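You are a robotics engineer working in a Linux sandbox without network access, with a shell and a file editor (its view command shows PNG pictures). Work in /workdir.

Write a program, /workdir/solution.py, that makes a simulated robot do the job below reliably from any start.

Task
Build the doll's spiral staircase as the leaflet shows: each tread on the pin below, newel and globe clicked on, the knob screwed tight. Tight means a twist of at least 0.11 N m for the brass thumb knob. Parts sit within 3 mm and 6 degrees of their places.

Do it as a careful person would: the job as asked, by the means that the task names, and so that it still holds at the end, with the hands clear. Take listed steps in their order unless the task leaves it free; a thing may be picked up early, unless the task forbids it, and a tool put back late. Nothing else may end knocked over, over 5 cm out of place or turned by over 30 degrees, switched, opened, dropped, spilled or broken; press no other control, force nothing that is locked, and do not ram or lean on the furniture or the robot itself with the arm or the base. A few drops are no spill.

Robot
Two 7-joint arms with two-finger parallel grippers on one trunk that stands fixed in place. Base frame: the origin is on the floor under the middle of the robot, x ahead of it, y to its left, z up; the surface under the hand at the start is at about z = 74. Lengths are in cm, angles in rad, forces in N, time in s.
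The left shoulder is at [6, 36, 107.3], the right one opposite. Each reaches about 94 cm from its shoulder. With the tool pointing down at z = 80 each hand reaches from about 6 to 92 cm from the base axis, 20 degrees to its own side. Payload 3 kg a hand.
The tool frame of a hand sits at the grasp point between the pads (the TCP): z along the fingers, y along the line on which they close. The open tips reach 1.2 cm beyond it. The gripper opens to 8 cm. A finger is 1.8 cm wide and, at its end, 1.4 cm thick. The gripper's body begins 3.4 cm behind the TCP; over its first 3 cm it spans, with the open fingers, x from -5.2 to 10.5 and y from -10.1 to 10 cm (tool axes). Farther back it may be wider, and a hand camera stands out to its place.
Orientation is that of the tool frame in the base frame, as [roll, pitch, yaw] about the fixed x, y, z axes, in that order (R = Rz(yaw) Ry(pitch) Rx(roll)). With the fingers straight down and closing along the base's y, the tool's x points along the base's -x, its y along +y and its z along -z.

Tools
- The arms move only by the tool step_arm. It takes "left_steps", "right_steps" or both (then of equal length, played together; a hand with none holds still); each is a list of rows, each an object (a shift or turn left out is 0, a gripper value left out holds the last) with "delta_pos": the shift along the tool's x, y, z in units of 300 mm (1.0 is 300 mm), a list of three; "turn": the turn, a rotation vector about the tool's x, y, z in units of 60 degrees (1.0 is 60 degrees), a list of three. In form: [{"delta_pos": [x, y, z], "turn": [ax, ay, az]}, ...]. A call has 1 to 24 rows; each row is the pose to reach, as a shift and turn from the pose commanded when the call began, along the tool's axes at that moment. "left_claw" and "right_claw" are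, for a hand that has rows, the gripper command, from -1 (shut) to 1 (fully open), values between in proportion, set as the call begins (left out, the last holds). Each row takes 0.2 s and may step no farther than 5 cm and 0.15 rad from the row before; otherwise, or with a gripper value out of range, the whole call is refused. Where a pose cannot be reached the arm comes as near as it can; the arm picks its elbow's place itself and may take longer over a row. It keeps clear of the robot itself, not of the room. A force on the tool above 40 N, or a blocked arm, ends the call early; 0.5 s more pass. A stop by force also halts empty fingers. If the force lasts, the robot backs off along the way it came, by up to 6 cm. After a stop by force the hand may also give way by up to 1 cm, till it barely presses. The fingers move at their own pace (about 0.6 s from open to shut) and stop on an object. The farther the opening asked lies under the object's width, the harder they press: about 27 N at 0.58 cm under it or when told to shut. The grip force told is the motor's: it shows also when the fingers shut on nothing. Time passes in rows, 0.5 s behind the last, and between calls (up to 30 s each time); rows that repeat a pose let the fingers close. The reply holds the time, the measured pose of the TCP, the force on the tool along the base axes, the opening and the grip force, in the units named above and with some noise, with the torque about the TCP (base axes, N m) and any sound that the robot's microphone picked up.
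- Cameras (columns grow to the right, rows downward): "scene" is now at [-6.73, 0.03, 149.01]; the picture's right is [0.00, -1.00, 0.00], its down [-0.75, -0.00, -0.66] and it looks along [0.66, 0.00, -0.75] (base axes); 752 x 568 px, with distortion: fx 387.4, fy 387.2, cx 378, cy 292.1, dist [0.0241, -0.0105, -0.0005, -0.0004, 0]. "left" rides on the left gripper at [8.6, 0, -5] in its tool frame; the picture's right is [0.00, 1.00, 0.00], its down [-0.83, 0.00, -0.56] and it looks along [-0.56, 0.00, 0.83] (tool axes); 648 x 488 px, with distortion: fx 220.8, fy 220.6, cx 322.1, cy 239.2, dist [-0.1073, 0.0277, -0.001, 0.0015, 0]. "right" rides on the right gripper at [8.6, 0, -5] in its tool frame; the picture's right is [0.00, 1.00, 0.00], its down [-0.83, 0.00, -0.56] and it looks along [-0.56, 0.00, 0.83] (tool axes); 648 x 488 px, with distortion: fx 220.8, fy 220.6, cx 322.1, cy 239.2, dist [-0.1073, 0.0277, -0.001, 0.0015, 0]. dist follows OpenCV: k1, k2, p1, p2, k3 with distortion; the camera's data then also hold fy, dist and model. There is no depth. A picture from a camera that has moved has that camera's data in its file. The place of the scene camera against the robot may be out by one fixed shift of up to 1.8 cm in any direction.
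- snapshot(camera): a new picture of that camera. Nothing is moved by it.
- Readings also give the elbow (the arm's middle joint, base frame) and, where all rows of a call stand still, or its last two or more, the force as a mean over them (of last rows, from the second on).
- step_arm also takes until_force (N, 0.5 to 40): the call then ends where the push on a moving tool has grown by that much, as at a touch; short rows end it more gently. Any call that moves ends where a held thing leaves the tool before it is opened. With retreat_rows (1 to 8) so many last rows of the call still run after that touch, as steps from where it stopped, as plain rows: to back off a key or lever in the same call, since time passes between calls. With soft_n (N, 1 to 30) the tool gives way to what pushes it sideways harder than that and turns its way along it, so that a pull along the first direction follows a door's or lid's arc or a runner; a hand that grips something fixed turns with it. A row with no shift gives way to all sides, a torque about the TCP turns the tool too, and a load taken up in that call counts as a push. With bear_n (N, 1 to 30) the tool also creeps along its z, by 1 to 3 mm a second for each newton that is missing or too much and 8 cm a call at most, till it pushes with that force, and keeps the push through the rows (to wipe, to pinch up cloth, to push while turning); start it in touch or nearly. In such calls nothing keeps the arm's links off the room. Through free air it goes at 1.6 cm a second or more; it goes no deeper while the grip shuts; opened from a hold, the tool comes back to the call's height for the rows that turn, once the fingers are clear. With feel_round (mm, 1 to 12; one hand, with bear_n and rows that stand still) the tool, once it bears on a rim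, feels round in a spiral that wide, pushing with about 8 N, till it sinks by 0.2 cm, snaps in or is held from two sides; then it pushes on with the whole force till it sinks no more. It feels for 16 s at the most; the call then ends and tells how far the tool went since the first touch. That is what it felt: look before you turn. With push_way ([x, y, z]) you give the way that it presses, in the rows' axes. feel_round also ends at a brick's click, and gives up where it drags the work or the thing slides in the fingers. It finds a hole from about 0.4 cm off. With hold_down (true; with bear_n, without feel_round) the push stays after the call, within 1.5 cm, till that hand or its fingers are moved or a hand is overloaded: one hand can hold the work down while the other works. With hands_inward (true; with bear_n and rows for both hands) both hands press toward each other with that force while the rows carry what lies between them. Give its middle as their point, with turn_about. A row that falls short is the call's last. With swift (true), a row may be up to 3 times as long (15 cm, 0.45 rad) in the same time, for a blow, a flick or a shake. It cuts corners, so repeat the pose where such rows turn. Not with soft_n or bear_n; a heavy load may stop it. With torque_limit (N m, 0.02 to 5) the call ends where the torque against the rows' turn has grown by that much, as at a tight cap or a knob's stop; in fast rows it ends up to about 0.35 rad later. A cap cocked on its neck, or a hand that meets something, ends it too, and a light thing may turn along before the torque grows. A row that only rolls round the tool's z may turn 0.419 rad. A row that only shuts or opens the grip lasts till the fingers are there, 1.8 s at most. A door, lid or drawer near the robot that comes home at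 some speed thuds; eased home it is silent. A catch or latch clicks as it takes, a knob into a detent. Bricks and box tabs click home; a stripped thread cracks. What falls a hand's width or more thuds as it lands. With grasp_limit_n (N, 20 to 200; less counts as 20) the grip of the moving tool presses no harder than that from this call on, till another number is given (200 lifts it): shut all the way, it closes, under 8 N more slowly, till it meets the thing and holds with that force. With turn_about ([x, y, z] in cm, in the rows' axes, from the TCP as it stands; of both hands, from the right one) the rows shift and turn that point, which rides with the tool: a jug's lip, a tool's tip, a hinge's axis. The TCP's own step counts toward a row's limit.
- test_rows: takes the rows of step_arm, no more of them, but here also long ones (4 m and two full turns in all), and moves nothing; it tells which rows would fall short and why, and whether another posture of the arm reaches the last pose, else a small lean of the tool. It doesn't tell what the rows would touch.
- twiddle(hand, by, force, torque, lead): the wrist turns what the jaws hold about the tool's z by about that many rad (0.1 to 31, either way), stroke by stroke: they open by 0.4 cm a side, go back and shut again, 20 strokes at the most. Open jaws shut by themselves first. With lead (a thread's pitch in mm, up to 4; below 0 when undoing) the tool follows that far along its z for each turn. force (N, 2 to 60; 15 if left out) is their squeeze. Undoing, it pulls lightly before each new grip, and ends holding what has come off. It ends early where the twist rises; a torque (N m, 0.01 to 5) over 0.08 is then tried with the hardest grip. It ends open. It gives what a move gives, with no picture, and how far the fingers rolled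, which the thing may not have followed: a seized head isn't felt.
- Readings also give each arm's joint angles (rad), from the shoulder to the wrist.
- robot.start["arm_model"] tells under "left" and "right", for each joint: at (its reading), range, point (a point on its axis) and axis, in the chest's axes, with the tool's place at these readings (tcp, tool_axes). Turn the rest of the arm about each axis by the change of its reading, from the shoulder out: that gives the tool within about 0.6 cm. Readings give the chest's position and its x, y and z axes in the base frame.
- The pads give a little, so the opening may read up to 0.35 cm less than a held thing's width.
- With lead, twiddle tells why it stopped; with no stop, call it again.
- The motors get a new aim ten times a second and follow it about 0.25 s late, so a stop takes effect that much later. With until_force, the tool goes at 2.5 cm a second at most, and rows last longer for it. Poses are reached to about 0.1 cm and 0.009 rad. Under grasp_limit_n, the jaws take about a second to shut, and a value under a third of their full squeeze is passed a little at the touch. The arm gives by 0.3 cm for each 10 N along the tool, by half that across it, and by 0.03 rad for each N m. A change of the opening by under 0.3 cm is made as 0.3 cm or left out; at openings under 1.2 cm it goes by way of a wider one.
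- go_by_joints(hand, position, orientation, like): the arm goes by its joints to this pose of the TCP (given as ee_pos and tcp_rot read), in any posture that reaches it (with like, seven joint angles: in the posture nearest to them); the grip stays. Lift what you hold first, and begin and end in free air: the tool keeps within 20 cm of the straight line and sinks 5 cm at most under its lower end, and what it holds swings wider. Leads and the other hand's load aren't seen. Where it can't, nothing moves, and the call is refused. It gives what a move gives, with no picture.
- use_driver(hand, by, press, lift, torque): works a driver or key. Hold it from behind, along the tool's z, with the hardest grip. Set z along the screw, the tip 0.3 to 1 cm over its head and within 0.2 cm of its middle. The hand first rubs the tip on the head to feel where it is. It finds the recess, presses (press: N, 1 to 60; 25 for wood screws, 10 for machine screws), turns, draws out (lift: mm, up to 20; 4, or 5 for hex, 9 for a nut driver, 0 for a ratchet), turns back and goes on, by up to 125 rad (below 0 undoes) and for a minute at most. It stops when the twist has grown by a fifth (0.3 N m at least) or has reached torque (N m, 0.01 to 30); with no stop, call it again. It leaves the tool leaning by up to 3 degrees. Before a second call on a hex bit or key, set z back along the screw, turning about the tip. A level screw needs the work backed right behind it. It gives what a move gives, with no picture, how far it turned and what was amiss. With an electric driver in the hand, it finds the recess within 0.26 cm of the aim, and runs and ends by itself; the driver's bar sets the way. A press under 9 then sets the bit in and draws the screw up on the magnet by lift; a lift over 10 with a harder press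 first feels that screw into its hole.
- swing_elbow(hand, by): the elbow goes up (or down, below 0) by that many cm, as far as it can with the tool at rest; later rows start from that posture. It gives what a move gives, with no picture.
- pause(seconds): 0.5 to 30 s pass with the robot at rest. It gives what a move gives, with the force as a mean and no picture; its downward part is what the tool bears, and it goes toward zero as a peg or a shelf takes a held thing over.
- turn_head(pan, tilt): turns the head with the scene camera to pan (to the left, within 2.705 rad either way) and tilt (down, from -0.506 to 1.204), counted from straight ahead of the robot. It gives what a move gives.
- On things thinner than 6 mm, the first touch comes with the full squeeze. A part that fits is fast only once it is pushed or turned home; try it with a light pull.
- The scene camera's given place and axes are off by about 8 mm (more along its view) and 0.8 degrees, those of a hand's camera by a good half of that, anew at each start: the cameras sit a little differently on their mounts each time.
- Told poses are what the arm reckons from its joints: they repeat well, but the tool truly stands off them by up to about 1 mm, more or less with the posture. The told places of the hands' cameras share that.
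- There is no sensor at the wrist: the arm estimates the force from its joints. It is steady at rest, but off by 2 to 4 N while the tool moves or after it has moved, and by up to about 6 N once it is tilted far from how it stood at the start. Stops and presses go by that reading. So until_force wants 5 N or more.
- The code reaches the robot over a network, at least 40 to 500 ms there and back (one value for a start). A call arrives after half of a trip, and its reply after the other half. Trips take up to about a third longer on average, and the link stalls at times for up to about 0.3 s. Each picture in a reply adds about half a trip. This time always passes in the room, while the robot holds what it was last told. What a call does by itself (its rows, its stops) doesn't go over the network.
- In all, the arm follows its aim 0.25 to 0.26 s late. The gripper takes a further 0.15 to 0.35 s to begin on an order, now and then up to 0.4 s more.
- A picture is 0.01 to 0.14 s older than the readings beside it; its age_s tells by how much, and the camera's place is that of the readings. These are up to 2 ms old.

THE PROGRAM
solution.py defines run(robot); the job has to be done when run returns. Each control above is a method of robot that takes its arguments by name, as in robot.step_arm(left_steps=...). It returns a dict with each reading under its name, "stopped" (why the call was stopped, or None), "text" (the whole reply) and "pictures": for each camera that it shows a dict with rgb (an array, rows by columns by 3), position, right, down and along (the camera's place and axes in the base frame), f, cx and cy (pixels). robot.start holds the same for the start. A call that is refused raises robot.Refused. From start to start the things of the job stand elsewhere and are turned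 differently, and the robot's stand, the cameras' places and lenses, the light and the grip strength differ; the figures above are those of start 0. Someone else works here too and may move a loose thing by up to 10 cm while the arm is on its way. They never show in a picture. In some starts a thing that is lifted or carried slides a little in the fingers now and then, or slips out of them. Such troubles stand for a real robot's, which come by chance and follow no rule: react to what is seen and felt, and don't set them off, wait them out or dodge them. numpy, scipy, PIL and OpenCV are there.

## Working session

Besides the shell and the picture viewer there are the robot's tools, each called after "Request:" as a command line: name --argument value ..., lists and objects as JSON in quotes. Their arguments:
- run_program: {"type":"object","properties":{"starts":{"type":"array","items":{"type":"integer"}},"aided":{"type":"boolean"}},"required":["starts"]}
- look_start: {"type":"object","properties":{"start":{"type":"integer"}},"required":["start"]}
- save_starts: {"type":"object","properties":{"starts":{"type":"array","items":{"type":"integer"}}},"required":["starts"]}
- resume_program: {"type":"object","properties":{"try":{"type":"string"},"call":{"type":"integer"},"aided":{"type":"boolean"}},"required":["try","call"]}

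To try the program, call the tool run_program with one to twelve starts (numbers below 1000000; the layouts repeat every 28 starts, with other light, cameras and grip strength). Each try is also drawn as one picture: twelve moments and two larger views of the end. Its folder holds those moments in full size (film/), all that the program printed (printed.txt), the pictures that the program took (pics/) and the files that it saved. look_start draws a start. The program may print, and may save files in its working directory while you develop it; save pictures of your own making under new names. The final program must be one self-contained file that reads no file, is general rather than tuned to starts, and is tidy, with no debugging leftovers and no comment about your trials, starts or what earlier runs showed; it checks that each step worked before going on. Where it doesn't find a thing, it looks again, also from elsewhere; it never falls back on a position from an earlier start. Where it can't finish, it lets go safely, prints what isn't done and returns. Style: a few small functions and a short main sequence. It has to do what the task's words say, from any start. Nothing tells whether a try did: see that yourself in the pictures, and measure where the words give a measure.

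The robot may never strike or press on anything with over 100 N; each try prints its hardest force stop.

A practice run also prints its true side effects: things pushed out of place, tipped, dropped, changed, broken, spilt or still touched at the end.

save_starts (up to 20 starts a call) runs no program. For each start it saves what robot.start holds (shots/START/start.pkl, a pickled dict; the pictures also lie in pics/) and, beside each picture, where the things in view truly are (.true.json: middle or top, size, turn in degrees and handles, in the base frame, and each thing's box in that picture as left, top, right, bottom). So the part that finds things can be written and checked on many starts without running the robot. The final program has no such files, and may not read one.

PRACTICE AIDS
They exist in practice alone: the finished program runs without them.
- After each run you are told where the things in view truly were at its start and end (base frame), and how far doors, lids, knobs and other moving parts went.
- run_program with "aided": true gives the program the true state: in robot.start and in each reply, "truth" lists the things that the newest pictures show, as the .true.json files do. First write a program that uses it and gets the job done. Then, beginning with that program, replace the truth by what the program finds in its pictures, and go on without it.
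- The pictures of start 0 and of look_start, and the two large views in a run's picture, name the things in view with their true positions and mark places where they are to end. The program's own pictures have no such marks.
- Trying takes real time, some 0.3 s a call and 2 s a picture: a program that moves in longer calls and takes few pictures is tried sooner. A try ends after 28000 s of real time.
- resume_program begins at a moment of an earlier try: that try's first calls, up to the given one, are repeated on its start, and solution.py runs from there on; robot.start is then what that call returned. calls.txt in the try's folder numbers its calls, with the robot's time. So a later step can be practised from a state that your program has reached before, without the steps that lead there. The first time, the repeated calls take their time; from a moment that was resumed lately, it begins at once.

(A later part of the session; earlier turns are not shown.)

```bash
cd /workdir; for s in 152 146; do echo == $s; grep -E "PLAN.*(tread|landing)|hold (tread|landing)|refit (tread|landing) at.* (7[6-9]|[89][0-9])\.[0-9]* *\]|TROUBLE|FLOOR|STOP " runs/039_start$s/printed.txt | sed -E 's/step_arm stopped in //; s/ +/ /g; s/hold (tread|landing)//' | cut -c1-125 | awk '/STOP /{printf "S ";next}{print}'; done
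```

```text
== 152
S S S PLAN c166 tread z0.0 right rail 55 score 1.87 from [53.6 -4.4 75. ] lean 0 (7s)
[26] c181  d [-0.01 0.03 0.05] [ 0.4 -0.7 -0.8] q 0.55 w [-0.1, -3.54, 20.72, -0.6, -0.8, -179.3] g 0.35
[28] c185  d [-0.02 -0.01 0.1 ] [ 0.4 -0. -0.2] q 0.57 w [0.8, 0.07, 20.39, -0.2, -0.3, -179.7] g 0.35
[29] c190  d [ 0.04 0.02 -0.08] [-0.3 -0. -0. ] q 0.47 w [0.8, 0.07, -0.02, -0.3, 1.0, 179.7] g 0.35
[30] c196 refit tread at [76.29 -8.07 76.38] [ -0.5 -0.3 -179.8] d [ 0.02 0.03 -0.02] [-0.5 -0.3 0.2] q 0.44
PLAN c197 tread z1.6 STOPOVER tread right hub 0 score 1.37 from [ 78.3 -39.6 75. ] lean 0 (7s)
[33] c211  d [ 0.02 -0.02 0.04] [ 0.7 -0.2 -5.7] q 0.50 w [-16.94, 9.18, 0.49, -0.2, -0.8, -84.5] g 1.63
S PLAN c217 tread z1.6 right rail 55 score 2.38 from [68.6 14.3 75. ] lean 0 (2s)
[37] c230  d [-0.07 -0.03 -0.05] [ 0.9 -0.6 0.3] q 0.55 w [1.76, -3.48, 20.72, 1.0, 0.1, -149.4] g 0.35
 FLOOR c230 [75.42 -7.92] -0.1
[39] c234  d [ 0.03 -0.02 0.01] [-0. 0. 0.] q 0.55 w [0.8, 0.07, 20.43, 0.1, -0.2, -150.3] g 0.35
[40] c239  d [-0.05 -0.05 0.04] [-0. 0. 0.] q 0.38 w [0.75, 0.07, 1.46, -0.9, 0.7, -150.0] g 0.35
[41] c245 refit tread at [76.12 -7.86 78.07] [ 2. 0.8 -149.6] d [-0.05 0.01 0.07] [2. 0.8 0.5] q 0.38
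PLAN c246 tread z3.2 left rail 55 score 2.03 from [58.6 1.1 75. ] lean 1 (3s)
[44] c261  d [ 0.01 -0.08 -0.23] [ 1. -0.4 -0.3] q 0.61 w [3.29, -2.47, 20.89, 0.2, 0.4, -119.0] g 0.35
 FLOOR c261 [75.6 -8.03] -0.0
[46] c267  d [ 0.07 -0.08 -0.01] [0.9 1. 0.2] q 0.58 w [0.59, 0.03, 20.42, 0.3, -1.1, -119.1] g 0.35
[47] c271  d [ 0.03 -0.02 -0.04] [0.2 0. 0. ] q 0.38 w [0.6, 0.04, 3.15, -0.9, -0.3, -118.9] g 0.32
[48] c277 refit tread at [76.22 -7.97 79.74] [ 2.3 0.7 -119.5] d [0.02 0.07 0.13] [2.3 0.7 0.5] q 0.43
PLAN c278 tread z4.8 right rail 45 score 1.11 from [59.5 12.1 75.1] lean 0 (3s)
 TROUBLE c294 the right arm fell short on its way (out of reach)
[51] c302  d [ 0.24 -0.32 -0.12] [2.8 3.1 0.3] q 0.55 w [-19.07, 19.55, 0.81, 2.1, 3.2, 1.8] g 0.32
PLAN c349 tread z4.8 right rail -45 score 0.97 from [57. 11.6 75.1] lean 0 (3s)
[55] c365  d [ 0.02 0.09 -0.22] [-2. 1.5 0.2] q 0.43 w [4.23, -0.92, 20.86, 0.9, 2.0, -88.7] g 0.32
S [57] c369  d [-0.15 0.23 -0.25] [-2. -0.4 1. ] q 0.43 w [0.52, 0.06, 21.33, 2.1, 0.1, -89.4] g 0.32
[58] c371  d [ 0.05 -0.1 0.14] [ 1.1 -0.2 -0.5] q 0.43 w [0.57, 0.07, 22.37, 1.0, -0.4, -89.9] g 0.32
S [59] c374  d [-0.07 0.08 -0.07] [-0.8 -0.3 0.4] q 0.43 w [0.55, 0.02, 21.31, 1.2, -0.0, -89.7] g 0.32
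[60] c376  d [ 0.06 -0.06 0.06] [ 0.3 -0. -0.5] q 0.45 w [0.54, -0.01, 22.33, 0.5, -0.2, -89.6] g 0.32
S [61] c379  d [-0.08 0.11 -0.13] [-1.1 -0.1 0.5] q 0.43 w [0.55, -0.12, 22.2, 1.0, 0.4, -89.6] g 0.32
[62] c381  d [ 0.06 -0.14 0.12] [ 1.3 0.1 -0.3] q 0.44 w [0.64, -0.16, 23.22, -0.2, 0.0, -90.2] g 0.32
[63] c384  d [-0.03 0.06 -0.02] [-0.4 -0.3 -0. ] q 0.41 w [0.63, 0.05, 20.4, 0.2, -0.1, -89.6] g 0.32
[64] c388  d [ 0. 0.05 -0.27] [-1.7 -0.4 -0.6] q 0.22 w [0.38, -0.02, 4.95, -0.3, -0.3, -87.4] g 0.32
[65] c394 refit tread at [76.17 -7.83 81.18] [ 2.8 1.2 -90. ] d [ 0.06 0.23 -0.06] [ 2.8 1.2 -0. ] q 0.28
PLAN c395 tread z6.4 right rail -45 score 1.34 from [ 75.5 -26.5 75. ] lean 0 (3s)
[68] c409  d [ 0.02 0.06 -0.21] [-1.7 1.3 -0.2] q 0.47 w [4.25, 0.84, 20.9, -0.4, 1.5, -58.6] g 0.32
S [70] c413  d [-0.2 0.25 -0.19] [-2.2 -1.4 0.9] q 0.44 w [0.58, 0.01, 21.28, 2.7, 0.7, -59.2] g 0.32
[71] c415  d [ 0.04 -0.11 0.13] [ 0.9 0. -0.3] q 0.46 w [0.58, 0.07, 22.28, 1.7, 0.0, -59.6] g 0.32
S [72] c418  d [-0.12 0.17 -0.17] [-1.3 -0.1 0.7] q 0.47 w [0.6, -0.07, 21.34, 1.1, 1.2, -59.9] g 0.32
[73] c420  d [ 0.03 -0.1 0.13] [ 0.9 -0.3 -0.4] q 0.47 w [0.66, -0.09, 22.38, 0.8, 0.3, -59.8] g 0.32
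S [74] c423  d [-0.17 0.07 0.03] [-0.6 -1.5 0.3] q 0.47 w [0.69, -0.03, 21.12, 1.8, -0.3, -59.7] g 0.32
[75] c425  d [ 0.03 -0. 0. ] [-0. 0.1 -0.1] q 0.47 w [0.72, -0.1, 22.31, 1.2, -0.5, -59.7] g 0.32
S [76] c428  d [-0.08 0.08 -0.06] [-0.7 -0.4 0.2] q 0.47 w [0.69, -0.01, 21.29, 0.6, 0.0, -59.3] g 0.32
[77] c430  d [ 0.04 -0.08 0.09] [ 0.7 0.1 -0.2] q 0.48 w [0.82, -0.05, 22.41, 0.2, -0.6, -59.7] g 0.32
[78] c433  d [-0.02 -0.01 0.05] [ 0.3 -0.4 -0.1] q 0.44 w [0.64, 0.01, 20.36, -0.2, -0.1, -60.3] g 0.32
[79] c437  d [-0.24 0.41 0.29] [-0.1 -0. 0.2] q 0.26 w [0.6, 0.51, 6.3, -0.4, -0.8, -60.1] g 0.32
[80] c443 refit tread at [76.15 -7.92 82.84] [ 2.6 1.9 -58.3] d [-0.04 0.2 0.04] [2.7 1.9 1.7] q 0.30
PLAN c444 tread z8.0 STOPOVER tread left rail 30 score 1.97 from [60.5 22.7 75.1] lean 0 (11s)
[83] c456  d [ 0.08 0.33 -0.22] [-1.5 -3.7 -4.1] q 0.56 w [-12.16, 7.54, 0.89, -1.9, -4.5, -177.4] g 0.35
S PLAN c462 tread z8.0 right rail 55 score 1.97 from [63. -0.6 75.1] lean 0 (2s)
[87] c479  d [-0.04 -0.29 -0.1 ] [2.7 1.2 1.2] q 0.49 w [3.01, 2.6, 20.75, 1.7, 2.4, -28.4] g 0.32
[89] c483  d [ 0.06 -0.11 -0.07] [ 0.8 -0. 0.9] q 0.59 w [0.74, 0.02, 20.46, 0.3, 1.4, -29.8] g 0.32
[90] c487  d [0.04 0.02 0.01] [ 0. 0.8 -0.5] q 0.43 w [0.73, 0.02, 7.91, 0.6, -1.9, -28.4] g 0.32
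[91] c493 refit tread at [76.18 -8. 84.51] [ 1.2 2.2 -29.8] d [-0.1 0.05 0.11] [1.2 2.2 0.4] q 0.41
PLAN c494 tread z9.6 STOPOVER tread left rail 30 score 2.14 from [67.9 18.3 75.1] lean 0 (11s)
[94] c506  d [-0. -0.34 -0.31] [ 2.7 0.3 -0.8] q 0.63 w [-11.88, 19.91, 0.85, -0.8, -1.7, 136.8] g 0.32
S PLAN c512 tread z9.6 left rail 65 score 2.14 from [63.3 11.8 75.1] lean 0 (1s)
[98] c529  d [0. 0.07 0.15] [ 0.5 -0.2 -1. ] q 0.58 w [1.72, 3.47, 20.66, -0.1, 0.4, 0.8] g 0.35
[100] c533  d [ 0.17 0.16 -0. ] [ 0. -0.3 -1.4] q 0.53 w [0.79, 0.15, 20.53, -0.3, 1.2, 0.5] g 0.35
[101] c537  d [ 0.08 0.09 -0.02] [ 0. -0.1 -0.9] q 0.42 w [0.78, 0.19, 9.54, 0.6, -0.5, 0.2] g 0.35
[102] c543 refit tread at [76.21 -7.81 86.07] [0.4 2. 0. ] d [-0.08 -0.04 0.07] [0.4 2. 0.2] q 0.48
PLAN c544 tread z11.2 STOPOVER tread right rail 15 score 2.23 from [ 68.7 -23.3 75. ] lean 0 (9s)
[105] c557  d [ 0.17 0.04 -0.06] [-0.4 -0.8 -1.8] q 0.58 w [-16.49, 14.71, 0.78, -0.5, 1.1, 46.7] g 0.35
S PLAN c563 tread z11.2 right rail 65 score 2.23 from [58.8 6.8 75.1] lean 0 (1s)
[109] c576  d [-0.04 0.09 0.2 ] [ 1. -0.7 -0.7] q 0.55 w [-0.15, 3.36, 20.54, 0.5, 0.8, 31.0] g 0.35
[111] c580  d [ 0.06 0.11 -0.03] [-0.4 -0. -0.9] q 0.52 w [0.68, 0.16, 20.49, -0.7, 0.4, 29.6] g 0.35
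[112] c583  d [0.04 0.01 0.02] [-0. 0.3 0.1] q 0.35 w [0.71, 0.14, 11.14, 0.7, -0.9, 29.7] g 0.35
[113] c589 refit tread at [76.1 -7.86 87.73] [-1.6 1.6 29.8] d [-0.03 -0.08 0.12] [-1.6 1.6 -0. ] q 0.42
PLAN c590 tread z12.8 right rail 15 score 1.32 from [ 58.9 -23.3 75. ] lean 0 (1s)
[116] c605  d [0.15 0.11 0.07] [-1.1 1.9 -2.4] q 0.48 w [-1.7, 2.45, 20.66, -2.0, -1.7, 61.9] g 0.35
[118] c609  d [-0.02 0.08 -0.06] [-0.6 -0.3 -0.4] q 0.44 w [0.74, -0.01, 20.45, -0.7, 0.4, 60.2] g 0.35
[119] c612  d [ 0.07 -0.03 -0.07] [ 0.4 -0.6 0.5] q 0.35 w [0.74, 0.03, 12.85, 1.6, 0.5, 59.1] g 0.35
[120] c618 refit tread at [76.18 -7.98 89.33] [-2.2 1.2 59.7] d [-0.06 -0.07 0.12] [-2.2 1.2 -0.2] q 0.37
PLAN c619 tread z14.4 right rail -15 score 2.34 from [ 63.7 -39.8 75. ] lean 0 (1s)
[121] c623 refit tread at [ 63.68 -39.83 75.04] [ 0.2 -0.3 89.7] d [-0.06 0. 0.03] [ 0.2 -0.3 0.2] q 0.57
[122] c625 refit tread at [ 63.67 -39.83 75.08] [ 0.3 -0.4 89.8] d [-0.01 0.01 0.04] [ 0.1 -0.1 0.1] q 0.58
[123] c633  d [-0.28 -0.16 0.11] [ 0.2 2.1 -1.3] q 0.45 w [-2.44, 0.89, 20.71, -1.3, 1.6, 91.3] g 0.35
[125] c637  d [-0.13 -0.13 -0.08] [ 0.6 -0.1 -1.1] q 0.43 w [0.82, 0.0, 20.52, -0.7, -0.4, 90.8] g 0.35
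[126] c640  d [-0.12 -0.08 -0.07] [ 0.5 -1.2 -0.3] q 0.39 w [0.86, 0.03, 14.4, 1.2, -0.6, 89.6] g 0.35
[127] c646 refit tread at [76.22 -7.88 90.74] [ 1. 0.9 92.4] d [ 0.09 0.06 -0.09] [1. 0.9 2.5] q 0.27
PLAN c647 tread z16.0 left rail 30 score 1.69 from [89.5 27.1 75. ] lean 0 (1s)
[130] c660  d [ 0.15 -0.2 -0.25] [ 2.4 2.3 -0.9] q 0.54 w [-2.64, -1.23, 21.01, -2.6, 0.0, 121.8] g 0.32
 TROUBLE c660 the tread sits too far askew in the fingers
[132] c665  d [ 0.01 -0.02 -0.02] [ 0.2 -0.1 0.1] q 0.65 w [-9.02, 22.48, 0.62, -0.2, 0.2, 0.0] g 0.32
S PLAN c708 tread z16.0 left rail 65 score 1.97 from [66.3 14.5 75. ] lean 0 (1s)
[136] c723  d [0.02 0.07 0.04] [ 0.7 -0.5 -1.1] q 0.73 w [-2.62, -1.05, 20.79, -0.9, -0.2, 121.1] g 0.35
S [138] c727  d [0.05 0.1 0.01] [ 0.1 -0.5 -0.9] q 0.59 w [0.79, -0.11, 21.26, -0.8, -0.3, 120.2] g 0.35
[139] c729  d [-0.05 -0.01 0.02] [0. 0. 0.] q 0.58 w [0.85, -0.1, 22.36, -0.7, -0.4, 120.3] g 0.35
[140] c732  d [-0.01 0. -0. ] [-0. -0. 0.] q 0.57 w [0.79, -0.12, 20.34, -0.2, 0.2, 120.4] g 0.35
[141] c735  d [ 0.02 -0.08 0.01] [0.2 0.2 0.7] q 0.45 w [0.74, -0.05, 16.23, 1.4, 1.3, 122.5] g 0.35
S [142] c741 refit tread at [76.27 -8.05 92.66] [ 2.6 -0.5 119.2] d [ 0.01 0.02 -0.02] [ 2.6 -0.5 -0.9] q 0.49
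PLAN c742 landing z17.6 right rail 45 score 2.62 from [ 82.6 -51.7 74.2] lean 9 (0s)
[145] c755  d [-0.34 0. -0.22] [ 0.5 -4.1 -0.9] q 0.57 w [-1.7, -3.07, 20.6, -4.0, -0.8, 150.9] g 0.38
S [147] c759  d [-0.05 0.47 -0.54] [-2.6 -3.6 -2.9] q 0.47 w [1.3, -0.36, 22.23, -3.3, -4.3, 150.1] g 0.38
[148] c761  d [-0.03 -0.02 0.01] [-0. 0. 0.] q 0.45 w [1.33, -0.37, 23.5, -3.2, -4.3, 150.1] g 0.38
[149] c764  d [ 0.04 -0.06 -0.03] [0.5 0.1 0.4] q 0.52 w [0.79, -0.05, 20.51, 0.3, 0.6, 150.1] g 0.38
S [150] c767  d [ 0.03 0.01 -0.04] [-0. -0. -0.1] q 0.44 w [0.76, -0.05, 17.83, 0.3, 1.0, 150.2] g 0.38
S [151] c773 refit landing at [76.28 -8.05 94.24] [ 2.5 -0.4 150.2] d [-0.02 -0.02 0.03] [ 2.5 -0.4 0.2] q 0.41
S S S S == 146
S S S S PLAN c115 globe z6.3 STOPOVER tread right rail 30 score 2.10 from [52. 7.1 75. ] lean 0 (1s)
[18] c130  d [-0.02 -0.28 -0.4 ] [ 2.5 -0.1 -0.4] q 0.58 w [-18.8, 28.21, 0.86, -1.1, 1.8, 1.4] g 0.31
S S S PLAN c252 tread z0.0 STOPOVER tread right rail 15 score 2.42 from [68.4 9.3 74.9] lean 0 (8s)
[44] c263  d [-0.27 -0.25 -0.31] [ 2.3 -1.3 -1.1] q 0.52 w [-12.25, -22.19, 0.78, 1.9, -1.4, -178.2] g 0.27
S PLAN c269 tread z0.0 right rail 55 score 2.42 from [ 45.5 -45.8 74.9] lean 0 (1s)
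[48] c282  d [0.21 0.04 0.07] [ 1.3 -0.8 -1.8] q 0.57 w [-0.17, -3.43, 20.89, -0.7, -0.7, -177.8] g 0.35
[50] c286  d [ 0.01 0. -0. ] [ 0. 0. -0.1] q 0.57 w [0.76, -0.04, 20.43, -0.2, -0.0, -179.7] g 0.35
[51] c291  d [0.12 0.07 0.03] [-0. 0.3 -0.7] q 0.47 w [0.77, -0.0, 0.05, 0.1, 0.6, -179.1] g 0.35
[52] c297 refit tread at [ 66.25 -13.14 76.37] [ -0.1 -0.3 -179.5] d [ 0.12 -0.01 -0.01] [-0.1 -0.3 0. ] q 0.46
PLAN c298 tread z1.6 right rail 55 score 2.44 from [ 53.1 -35.4 75. ] lean 0 (1s)
[55] c310  d [0.14 0.08 0.08] [ 0.7 -0.3 -1.4] q 0.55 w [1.77, -3.33, 20.69, 0.2, -0.4, -147.8] g 0.35
S [57] c314  d [ 0.2 0.13 -0.06] [-0.1 -0.1 -1.2] q 0.61 w [0.84, 0.11, 21.47, 0.7, -0.9, -148.8] g 0.35
[58] c316  d [-0.13 -0.14 0.03] [ 0.4 -0.1 1.2] q 0.60 w [0.77, 0.03, 22.49, -0.3, -0.2, -149.3] g 0.35
S [59] c319  d [ 0.07 0.08 -0.04] [-0.2 -0. -0.8] q 0.61 w [0.88, 0.07, 21.47, 0.2, -0.2, -149.6] g 0.35
[60] c321  d [-0.15 -0.15 0.02] [ 0.3 -0.2 1.3] q 0.61 w [0.86, 0.08, 22.59, -0.3, 0.5, -149.9] g 0.35
S [61] c324  d [0. 0.07 0.02] [-0.3 -0.2 -0.5] q 0.61 w [0.75, 0.14, 22.24, 0.5, -0.6, -149.4] g 0.35
[62] c326  d [ 0.03 -0.01 -0. ] [0.2 0.2 0.1] q 0.61 w [0.73, 0.16, 23.48, 0.5, -0.3, -149.3] g 0.35
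S [63] c329  d [ 0.24 0.26 -0.02] [-0.6 0.1 -2.2] q 0.60 w [0.97, 0.25, 22.33, 1.7, -1.6, -148.5] g 0.35
[64] c331  d [-0.03 0.04 0.03] [-0.2 -0.2 -0.3] q 0.59 w [1.0, 0.41, 23.43, 1.9, -2.1, -148.5] g 0.35
S [65] c334  d [ 0.28 0.1 -0.08] [ 0.2 0.2 -1.2] q 0.62 w [0.93, 0.29, 22.41, 0.7, -0.1, -148.8] g 0.35
[66] c336  d [-0. 0.01 0. ] [-0. 0. 0.] q 0.62 w [0.9, 0.28, 23.53, 0.7, -0.1, -148.8] g 0.35
S [67] c339  d [ 0.03 0.04 -0.04] [-0.2 -0. -0.3] q 0.61 w [0.81, 0.14, 21.42, 0.4, -0.3, -149.3] g 0.35
[68] c341  d [-0.09 -0.04 0.04] [ 0. -0.1 0.4] q 0.62 w [0.79, 0.17, 22.54, 0.1, -0.2, -149.5] g 0.35
[69] c344  d [ 0.1 0.06 -0.1 ] [-0.3 0. -0.3] q 0.55 w [0.71, 0.01, 20.57, 0.4, -0.2, -149.7] g 0.35
[70] c349  d [ 0.05 0.07 -0.04] [-0.1 -0.6 -1. ] q 0.34 w [0.75, 0.01, 1.6, -0.5, -0.1, -149.2] g 0.35
[71] c355 refit tread at [ 66.19 -13.1 78.03] [ 1.9 0.8 -149.2] d [-0.07 -0.04 0.06] [1.9 0.8 0.4] q 0.42
PLAN c356 tread z3.2 left rail 55 score 2.34 from [46.8 15.4 75. ] lean 0 (1s)
[74] c372  d [-0.07 -0.14 -0.21] [ 1.9 -0.3 0.3] q 0.63 w [3.32, -2.41, 20.79, 1.3, -0.2, -118.1] g 0.31
[76] c376  d [ 0.05 -0.05 -0.02] [0.3 0.2 0.4] q 0.64 w [0.78, -0.01, 20.43, 0.5, -0.3, -119.5] g 0.31
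[77] c380  d [-0.01 -0.02 -0. ] [-0.3 0.2 -0.8] q 0.40 w [0.78, -0.01, 3.11, -2.0, -0.1, -118.5] g 0.31
[78] c386 refit tread at [ 66.02 -13. 79.72] [ 2.8 1.1 -118.4] d [-0. 0.11 0.16] [2.8 1.1 1.2] q 0.45
PLAN c387 tread z4.8 left rail 55 score 1.60 from [70.3 20.6 74.9] lean 0 (3s)
[81] c401  d [-0.04 -0.17 -0.18] [1.6 0. 0. ] q 0.61 w [3.97, 1.5, 20.81, 0.8, 0.4, -88.1] g 0.31
[83] c405  d [ 0.1 -0.09 -0.09] [0.9 0.5 1.1] q 0.61 w [0.71, 0.0, 20.57, 1.5, 0.4, -89.4] g 0.31
[84] c409  d [-0.05 0.02 0.08] [-0.5 0. -0.9] q 0.41 w [0.76, -0.03, 4.67, -1.8, -0.9, -88.3] g 0.31
[85] c415 refit tread at [ 66.03 -13.04 81.32] [ 2.5 1.4 -88.4] d [-0.06 0.11 0.16] [2.5 1.4 1.2] q 0.40
PLAN c416 tread z6.4 right rail 55 score 2.42 from [58.6 9.3 75. ] lean 0 (1s)
[88] c437  d [-0.04 -0.15 -0.33] [ 2.1 -0.8 0.7] q 0.51 w [4.14, 0.97, 20.91, 0.7, 1.9, -58.6] g 0.31
[90] c441  d [ 0.03 -0.02 -0.07] [ 0.3 -0.1 -0.1] q 0.57 w [0.83, -0.02, 20.48, -0.0, 0.0, -59.3] g 0.31
[91] c445  d [-0. -0.02 0.03] [-0.1 -0. 0.3] q 0.40 w [0.83, 0.01, 6.35, -0.6, -0.6, -58.7] g 0.31
[92] c451 refit tread at [ 66.13 -13.03 82.88] [ 2. 1.8 -58.3] d [-0.02 0.05 0.13] [2. 1.8 1.3] q 0.42
PLAN c452 tread z8.0 left rail 65 score 2.04 from [45.1 27.8 74.3] lean 17 (2s)
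[95] c470  d [0.07 0.14 0.11] [ 0.8 -0.6 -1.6] q 0.51 w [3.17, 2.54, 20.72, 0.5, 1.0, -28.3] g 0.35
[97] c474  d [0.07 0.06 0.02] [-0.1 0.1 -0.6] q 0.51 w [0.77, 0.1, 20.37, -0.1, 0.6, -29.5] g 0.35
[98] c478  d [ 0.06 0.01 -0.02] [-0. 0.2 -0.1] q 0.35 w [0.77, 0.11, 7.95, -0.4, -0.9, -28.4] g 0.35
[99] c484 refit tread at [ 66.07 -12.91 84.47] [ 0.9 2.2 -28.9] d [-0.1 0.01 0.09] [0.9 2.2 0.7] q 0.48
PLAN c485 tread z9.6 right rail 55 score 2.40 from [ 61.2 -28.2 75. ] lean 0 (1s)
[102] c500  d [0.1 0.06 0.16] [ 1. -0.1 -1. ] q 0.50 w [1.66, 3.42, 20.77, -0.3, 0.4, 1.7] g 0.35
[104] c504  d [ 0.02 -0.01 -0. ] [-0. -0. -0.] q 0.48 w [0.85, 0.1, 20.48, -0.0, 0.2, 0.5] g 0.35
[105] c508  d [0.06 0.1 0.01] [-0.2 0.1 -0.7] q 0.41 w [0.81, 0.07, 9.63, 0.1, -0.6, 1.4] g 0.35
[106] c514 refit tread at [ 66.11 -13. 86.04] [-0. 2.3 0.8] d [-0.06 -0.01 0.09] [-0. 2.3 0.4] q 0.44
PLAN c515 tread z11.2 right rail 55 score 2.40 from [ 47.5 -27. 75. ] lean 0 (1s)
[109] c531  d [0.16 0.11 0.12] [ 1.3 -0.6 -1.5] q 0.51 w [-0.18, 3.35, 20.87, 0.2, 1.0, 32.5] g 0.35
[111] c535  d [ 0.04 0.03 -0.01] [ 0. -0.2 -0.4] q 0.38 w [0.79, 0.02, 20.41, -0.3, 0.2, 30.8] g 0.35
[112] c538  d [ 0.11 0.1 -0. ] [-0.3 0.2 -0.8] q 0.40 w [0.77, 0.05, 11.22, 0.4, -0.2, 30.8] g 0.35
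[113] c544 refit tread at [ 66.08 -13.06 87.68] [-1.9 1.5 31.6] d [-0.03 -0.05 0.12] [-1.9 1.5 1.2] q 0.43
PLAN c545 tread z12.8 left rail 45 score 2.46 from [59.6 30.8 74.2] lean 9 (0s)
[116] c561  d [0.19 0.13 0.05] [ 0.9 0. -1.4] q 0.54 w [-1.76, 2.37, 20.79, -0.6, 0.1, 61.9] g 0.35
[118] c565  d [ 0.04 0.01 -0.03] [-0.1 -0. -0.1] q 0.48 w [0.73, 0.07, 20.46, -0.2, -0.1, 60.4] g 0.35
[119] c568  d [ 0.05 0.11 -0.04] [-0.4 -0.5 -1.1] q 0.43 w [0.7, 0.01, 12.81, 0.1, 0.6, 62.0] g 0.35
[120] c574 refit tread at [ 66.02 -13.04 89.24] [-2. 1.3 61.3] d [-0.02 -0.05 0.09] [-2. 1.3 0.8] q 0.47
PLAN c575 tread z14.4 right rail 30 score 2.65 from [ 58.7 -40. 75. ] lean 0 (0s)
[123] c594  d [ 0.59 0.39 -0.14] [-1.5 -0.9 -5.2] q 0.52 w [-2.3, 0.73, 21.15, -3.8, -0.7, 94.1] g 0.39
[125] c598  d [ 0.1 0.1 -0.09] [-0.5 0.1 -0.8] q 0.52 w [0.76, -0.01, 20.48, -0.5, -0.2, 90.7] g 0.39
[126] c601  d [ 0.09 -0. -0.05] [-0. 0. -0.1] q 0.37 w [0.73, 0.01, 14.49, 0.8, 0.3, 90.8] g 0.39
[127] c607 refit tread at [ 66.14 -13.08 90.91] [-2.4 -0.3 90.3] d [ 0.03 -0.07 0.12] [-2.4 -0.3 0.1] q 0.43
PLAN c608 tread z16.0 right rail 0 score 2.18 from [ 68.5 -28.3 75. ] lean 0 (0s)
[130] c619  d [-0.16 -0.23 -0.19] [ 1.4 1.3 -1.6] q 0.56 w [-2.39, -1.0, 21.0, -2.0, -0.7, 121.9] g 0.31
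S [132] c623  d [-0.02 -0.09 -0.11] [ 0.7 0.2 -0.2] q 0.50 w [0.81, 0.01, 21.34, -0.5, -0.4, 120.6] g 0.31
[133] c625  d [0.04 0.08 0.07] [-0.8 0. 0.1] q 0.51 w [0.85, -0.03, 22.4, -0.1, 0.1, 120.5] g 0.31
S [134] c628  d [-0.01 -0.08 -0.08] [ 0.9 0.2 -0.1] q 0.49 w [0.77, 0.0, 21.33, -0.8, -0.4, 120.4] g 0.31
[135] c630  d [-0.02 0.04 0.05] [-0.5 -0.2 -0.2] q 0.51 w [0.86, 0.05, 22.47, -0.4, -0.1, 120.7] g 0.31
S [136] c633  d [-0.03 -0.01 -0. ] [ 0.3 0.1 -0. ] q 0.50 w [0.86, 0.12, 21.38, -0.1, -0.3, 120.6] g 0.31
[137] c635  d [0.01 0.03 0.01] [-0.3 -0.1 -0.1] q 0.50 w [0.85, 0.13, 22.59, 0.2, -0.1, 120.7] g 0.31
S [138] c638  d [-0.02 -0.08 -0.1 ] [ 0.7 0.1 -0.1] q 0.51 w [0.77, -0.09, 21.41, -0.9, -0.7, 120.4] g 0.31
[139] c640  d [-0.01 0.08 0.08] [-0.5 -0.2 -0. ] q 0.52 w [0.71, -0.13, 22.44, -0.3, -0.3, 120.3] g 0.31
S [140] c643  d [ 0.01 -0.09 -0.08] [0.7 0.2 0.1] q 0.50 w [0.84, -0.12, 22.28, -0.4, -0.2, 120.3] g 0.31
[141] c645  d [0.02 0.06 0.05] [-0.3 -0.2 0.1] q 0.49 w [0.87, -0.15, 23.39, 0.1, -0.2, 120.2] g 0.31
S [142] c648  d [ 0.03 -0.03 -0.04] [ 0. 0.1 -0. ] q 0.50 w [0.88, -0.01, 22.23, -0.1, -0.1, 120.3] g 0.31
[143] c650  d [-0.02 0.03 0.05] [ 0. 0. -0.] q 0.48 w [0.94, 0.07, 23.31, -0.1, -0.2, 120.3] g 0.31
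S [144] c653  d [ 0.01 -0.11 -0.11] [ 0.7 0.6 -0. ] q 0.52 w [0.85, 0.15, 21.38, -1.0, 0.1, 121.0] g 0.31
[145] c655  d [0.01 0.08 0.08] [-0.6 0. 0.1] q 0.51 w [0.74, 0.16, 22.48, -0.6, 0.6, 120.8] g 0.31
S [146] c658  d [ 0.02 -0.02 -0.06] [0.1 0.1 0.1] q 0.49 w [0.67, -0.08, 21.37, -0.3, -0.1, 120.3] g 0.31
[147] c660  d [-0.05 0.04 0.08] [-0.1 -0. 0. ] q 0.51 w [0.61, -0.13, 22.45, -0.1, -0.0, 119.9] g 0.31
S [148] c663  d [-0.02 -0.06 -0.06] [ 0.3 -0.5 -0.3] q 0.50 w [0.98, -0.23, 22.29, 0.4, -0.6, 120.6] g 0.31
[149] c665  d [0.02 0.02 0.03] [-0. -0. 0.] q 0.47 w [0.9, -0.19, 23.41, 0.6, -0.6, 120.6] g 0.31
S [150] c668  d [ 0.02 -0.02 -0.01] [-0. 0. 0.] q 0.51 w [0.91, 0.12, 22.19, -0.0, -0.0, 120.5] g 0.31
[151] c670  d [0.01 0.03 0.02] [-0.1 -0. 0. ] q 0.49 w [0.91, 0.13, 23.28, 0.2, 0.0, 120.6] g 0.31
 TROUBLE c670 the tread does not go down into its place
[152] c676  d [ 0.06 0.05 -0.02] [-0.1 -0.1 0.1] q 0.62 w [-18.59, -25.26, 0.64, -0.1, 0.1, -0.2] g 0.31
S PLAN c722 tread z16.0 right rail 30 score 2.61 from [ 46.9 -38.5 75. ] lean 0 (0s)
[156] c734  d [-0.04 -0.27 -0.37] [ 2.5 0. -0.7] q 0.53 w [-2.43, -1.04, 21.07, -1.0, -1.5, 122.4] g 0.31
[158] c738  d [-0.01 -0.04 -0. ] [0.4 0.2 0.3] q 0.51 w [0.78, 0.05, 20.42, -0.2, -0.0, 120.5] g 0.31
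[159] c741  d [ 0.02 -0.12 -0.13] [ 1.2 -0.1 0.3] q 0.49 w [0.83, 0.03, 16.01, -0.1, 0.1, 120.6] g 0.31
[160] c747 refit tread at [ 66.21 -13.06 92.47] [ -1.7 -1.8 120.7] d [ 0.03 -0. 0.11] [-1.7 -1.8 0.2] q 0.48
PLAN c748 landing z17.6 right rail 30 score 2.53 from [ 71.8 -54.1 74.9] lean 0 (0s)
[163] c764  d [0.23 0.04 0.06] [ 0.6 -0.9 -2.5] q 0.54 w [-1.6, -2.44, 20.78, -0.7, -0.8, 152.7] g 0.39
S [165] c768  d [ 0.07 0.17 -0.08] [-1.3 -0.1 -1. ] q 0.53 w [0.91, -0.03, 21.32, -0.3, -1.6, 150.7] g 0.39
[166] c770  d [-0.05 -0.01 0.07] [ 0.2 0.4 -0.2] q 0.52 w [0.95, -0.03, 22.39, 0.1, -1.6, 150.9] g 0.39
[167] c773  d [ 0.07 -0.03 -0.07] [ 0.2 -0.4 0.4] q 0.48 w [0.75, -0.0, 20.45, -0.4, 0.7, 150.1] g 0.39
[168] c776  d [ 0.08 0.09 -0.05] [-0.6 0.1 -0.6] q 0.44 w [0.8, -0.0, 17.62, 0.1, 0.3, 150.4] g 0.39
[169] c782 refit landing at [ 66.18 -13.1 94.15] [ -0.1 -2.7 149.9] d [ 0. -0. 0.19] [-0.1 -2.7 -0.5] q 0.47
S S S S 
```

```bash
cd /workdir; ls src; diff /tmp/src_038/p9_hands.py src/p9_hands.py; diff -rq /tmp/src_038 src
```

```text
p1_geometry.py
p2_view.py
p3_floor.py
p4_models.py
p5_fit.py
p6_arm.py
p7_room.py
p7s_search.py
p8_plan.py
p9_hands.py
5c5
< TURNS = (0, 0, -1.5, 1.5, -3, 3)
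---
> TURNS = (0, 0, -1.5, 1.5, -3, 3, 0)
49c49,51
<         found.append((quality - handicap - min(0.005 * apart(change, np.eye(4))[1], 0.12), change, quality))
---
>         distance, angle = apart(change, np.eye(4))
>         doubt = min(0.005 * angle + 0.05 * distance * (not arm.load.model.round), 0.12)
>         found.append((quality - handicap - doubt, change, quality))
89,90c91,92
<     arm.load, arm.held = thing, held
<     lift(room, arm)
---
>     arm.load, arm.held, arm.clear_at = thing, held, arm.pose[2, 3] + room.threaded(start) + 1.5
>     lift(arm)
94c96
< def lift(room, arm):
---
> def lift(arm):
96,97c98
<     height = max(3.0, room.threaded(arm.pose @ arm.held) + 1.5)
<     if arm.glide(moved(arm.pose, height * UP), 0.8, until_force=15)["stopped"]:
---
>     if arm.glide(moved(arm.pose, max(3.0, arm.clear_at - arm.pose[2, 3]) * UP), 0.8, until_force=15)["stopped"]:
98a100
>     arm.clear_at = 0.0
201a204,206
>     def centred():
>         return shift(*(inverse(target) @ arm.pose @ arm.held)[:2, 3])
> 
203,205c208,211
<     bearing = pin_bearing(room, place)
<     lower(arm, target, 1.3, 0, [about("z", bearing + angle) for angle in TURNS])
<     arm.glide(arm.to_hold(target), 0.25, until_force=6)
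---
>     # Lest it bind, the hub stays where the rod holds it and goes a little ahead of the railing.
>     ahead, bearing = pose(axes=turn(polar(np.radians(1.2), -67.5))), pin_bearing(room, place)
>     lower(arm, target, 1.3, 0, (centred() @ about("z", bearing + angle) @ ahead for angle in TURNS))
>     arm.glide(arm.to_hold(target @ centred()), 0.25, until_force=6)
216c222
<     arm.heard = ""
---
>     arm.heard, arm.clear_at = "", arm.pose[2, 3] + 1
226c232,233
<     thing.placed = model is KNOB or model in CLICKING and lean(arm.pose) > 140 and click(arm)
---
>     only_set = model in CLICKING and lean(arm.pose) < 140
>     thing.placed = model is KNOB or model in CLICKING and not only_set and click(arm)
231c238
<     if not place.is_filled():
---
>     if not (only_set or place.is_filled()):
303c310
<             lift(room, arm)
---
>             lift(arm)
330,331c337,339
<                 return put(room, plan)
<             set_down(room, plan.arm, plan.target)
---
>                 put(room, plan)
>             else:
>                 set_down(room, plan.arm, plan.target)
Files /tmp/src_038/p6_arm.py and src/p6_arm.py differ
Files /tmp/src_038/p7_room.py and src/p7_room.py differ
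Files /tmp/src_038/p7s_search.py and src/p7s_search.py differ
Files /tmp/src_038/p8_plan.py and src/p8_plan.py differ
Files /tmp/src_038/p9_hands.py and src/p9_hands.py differ
```

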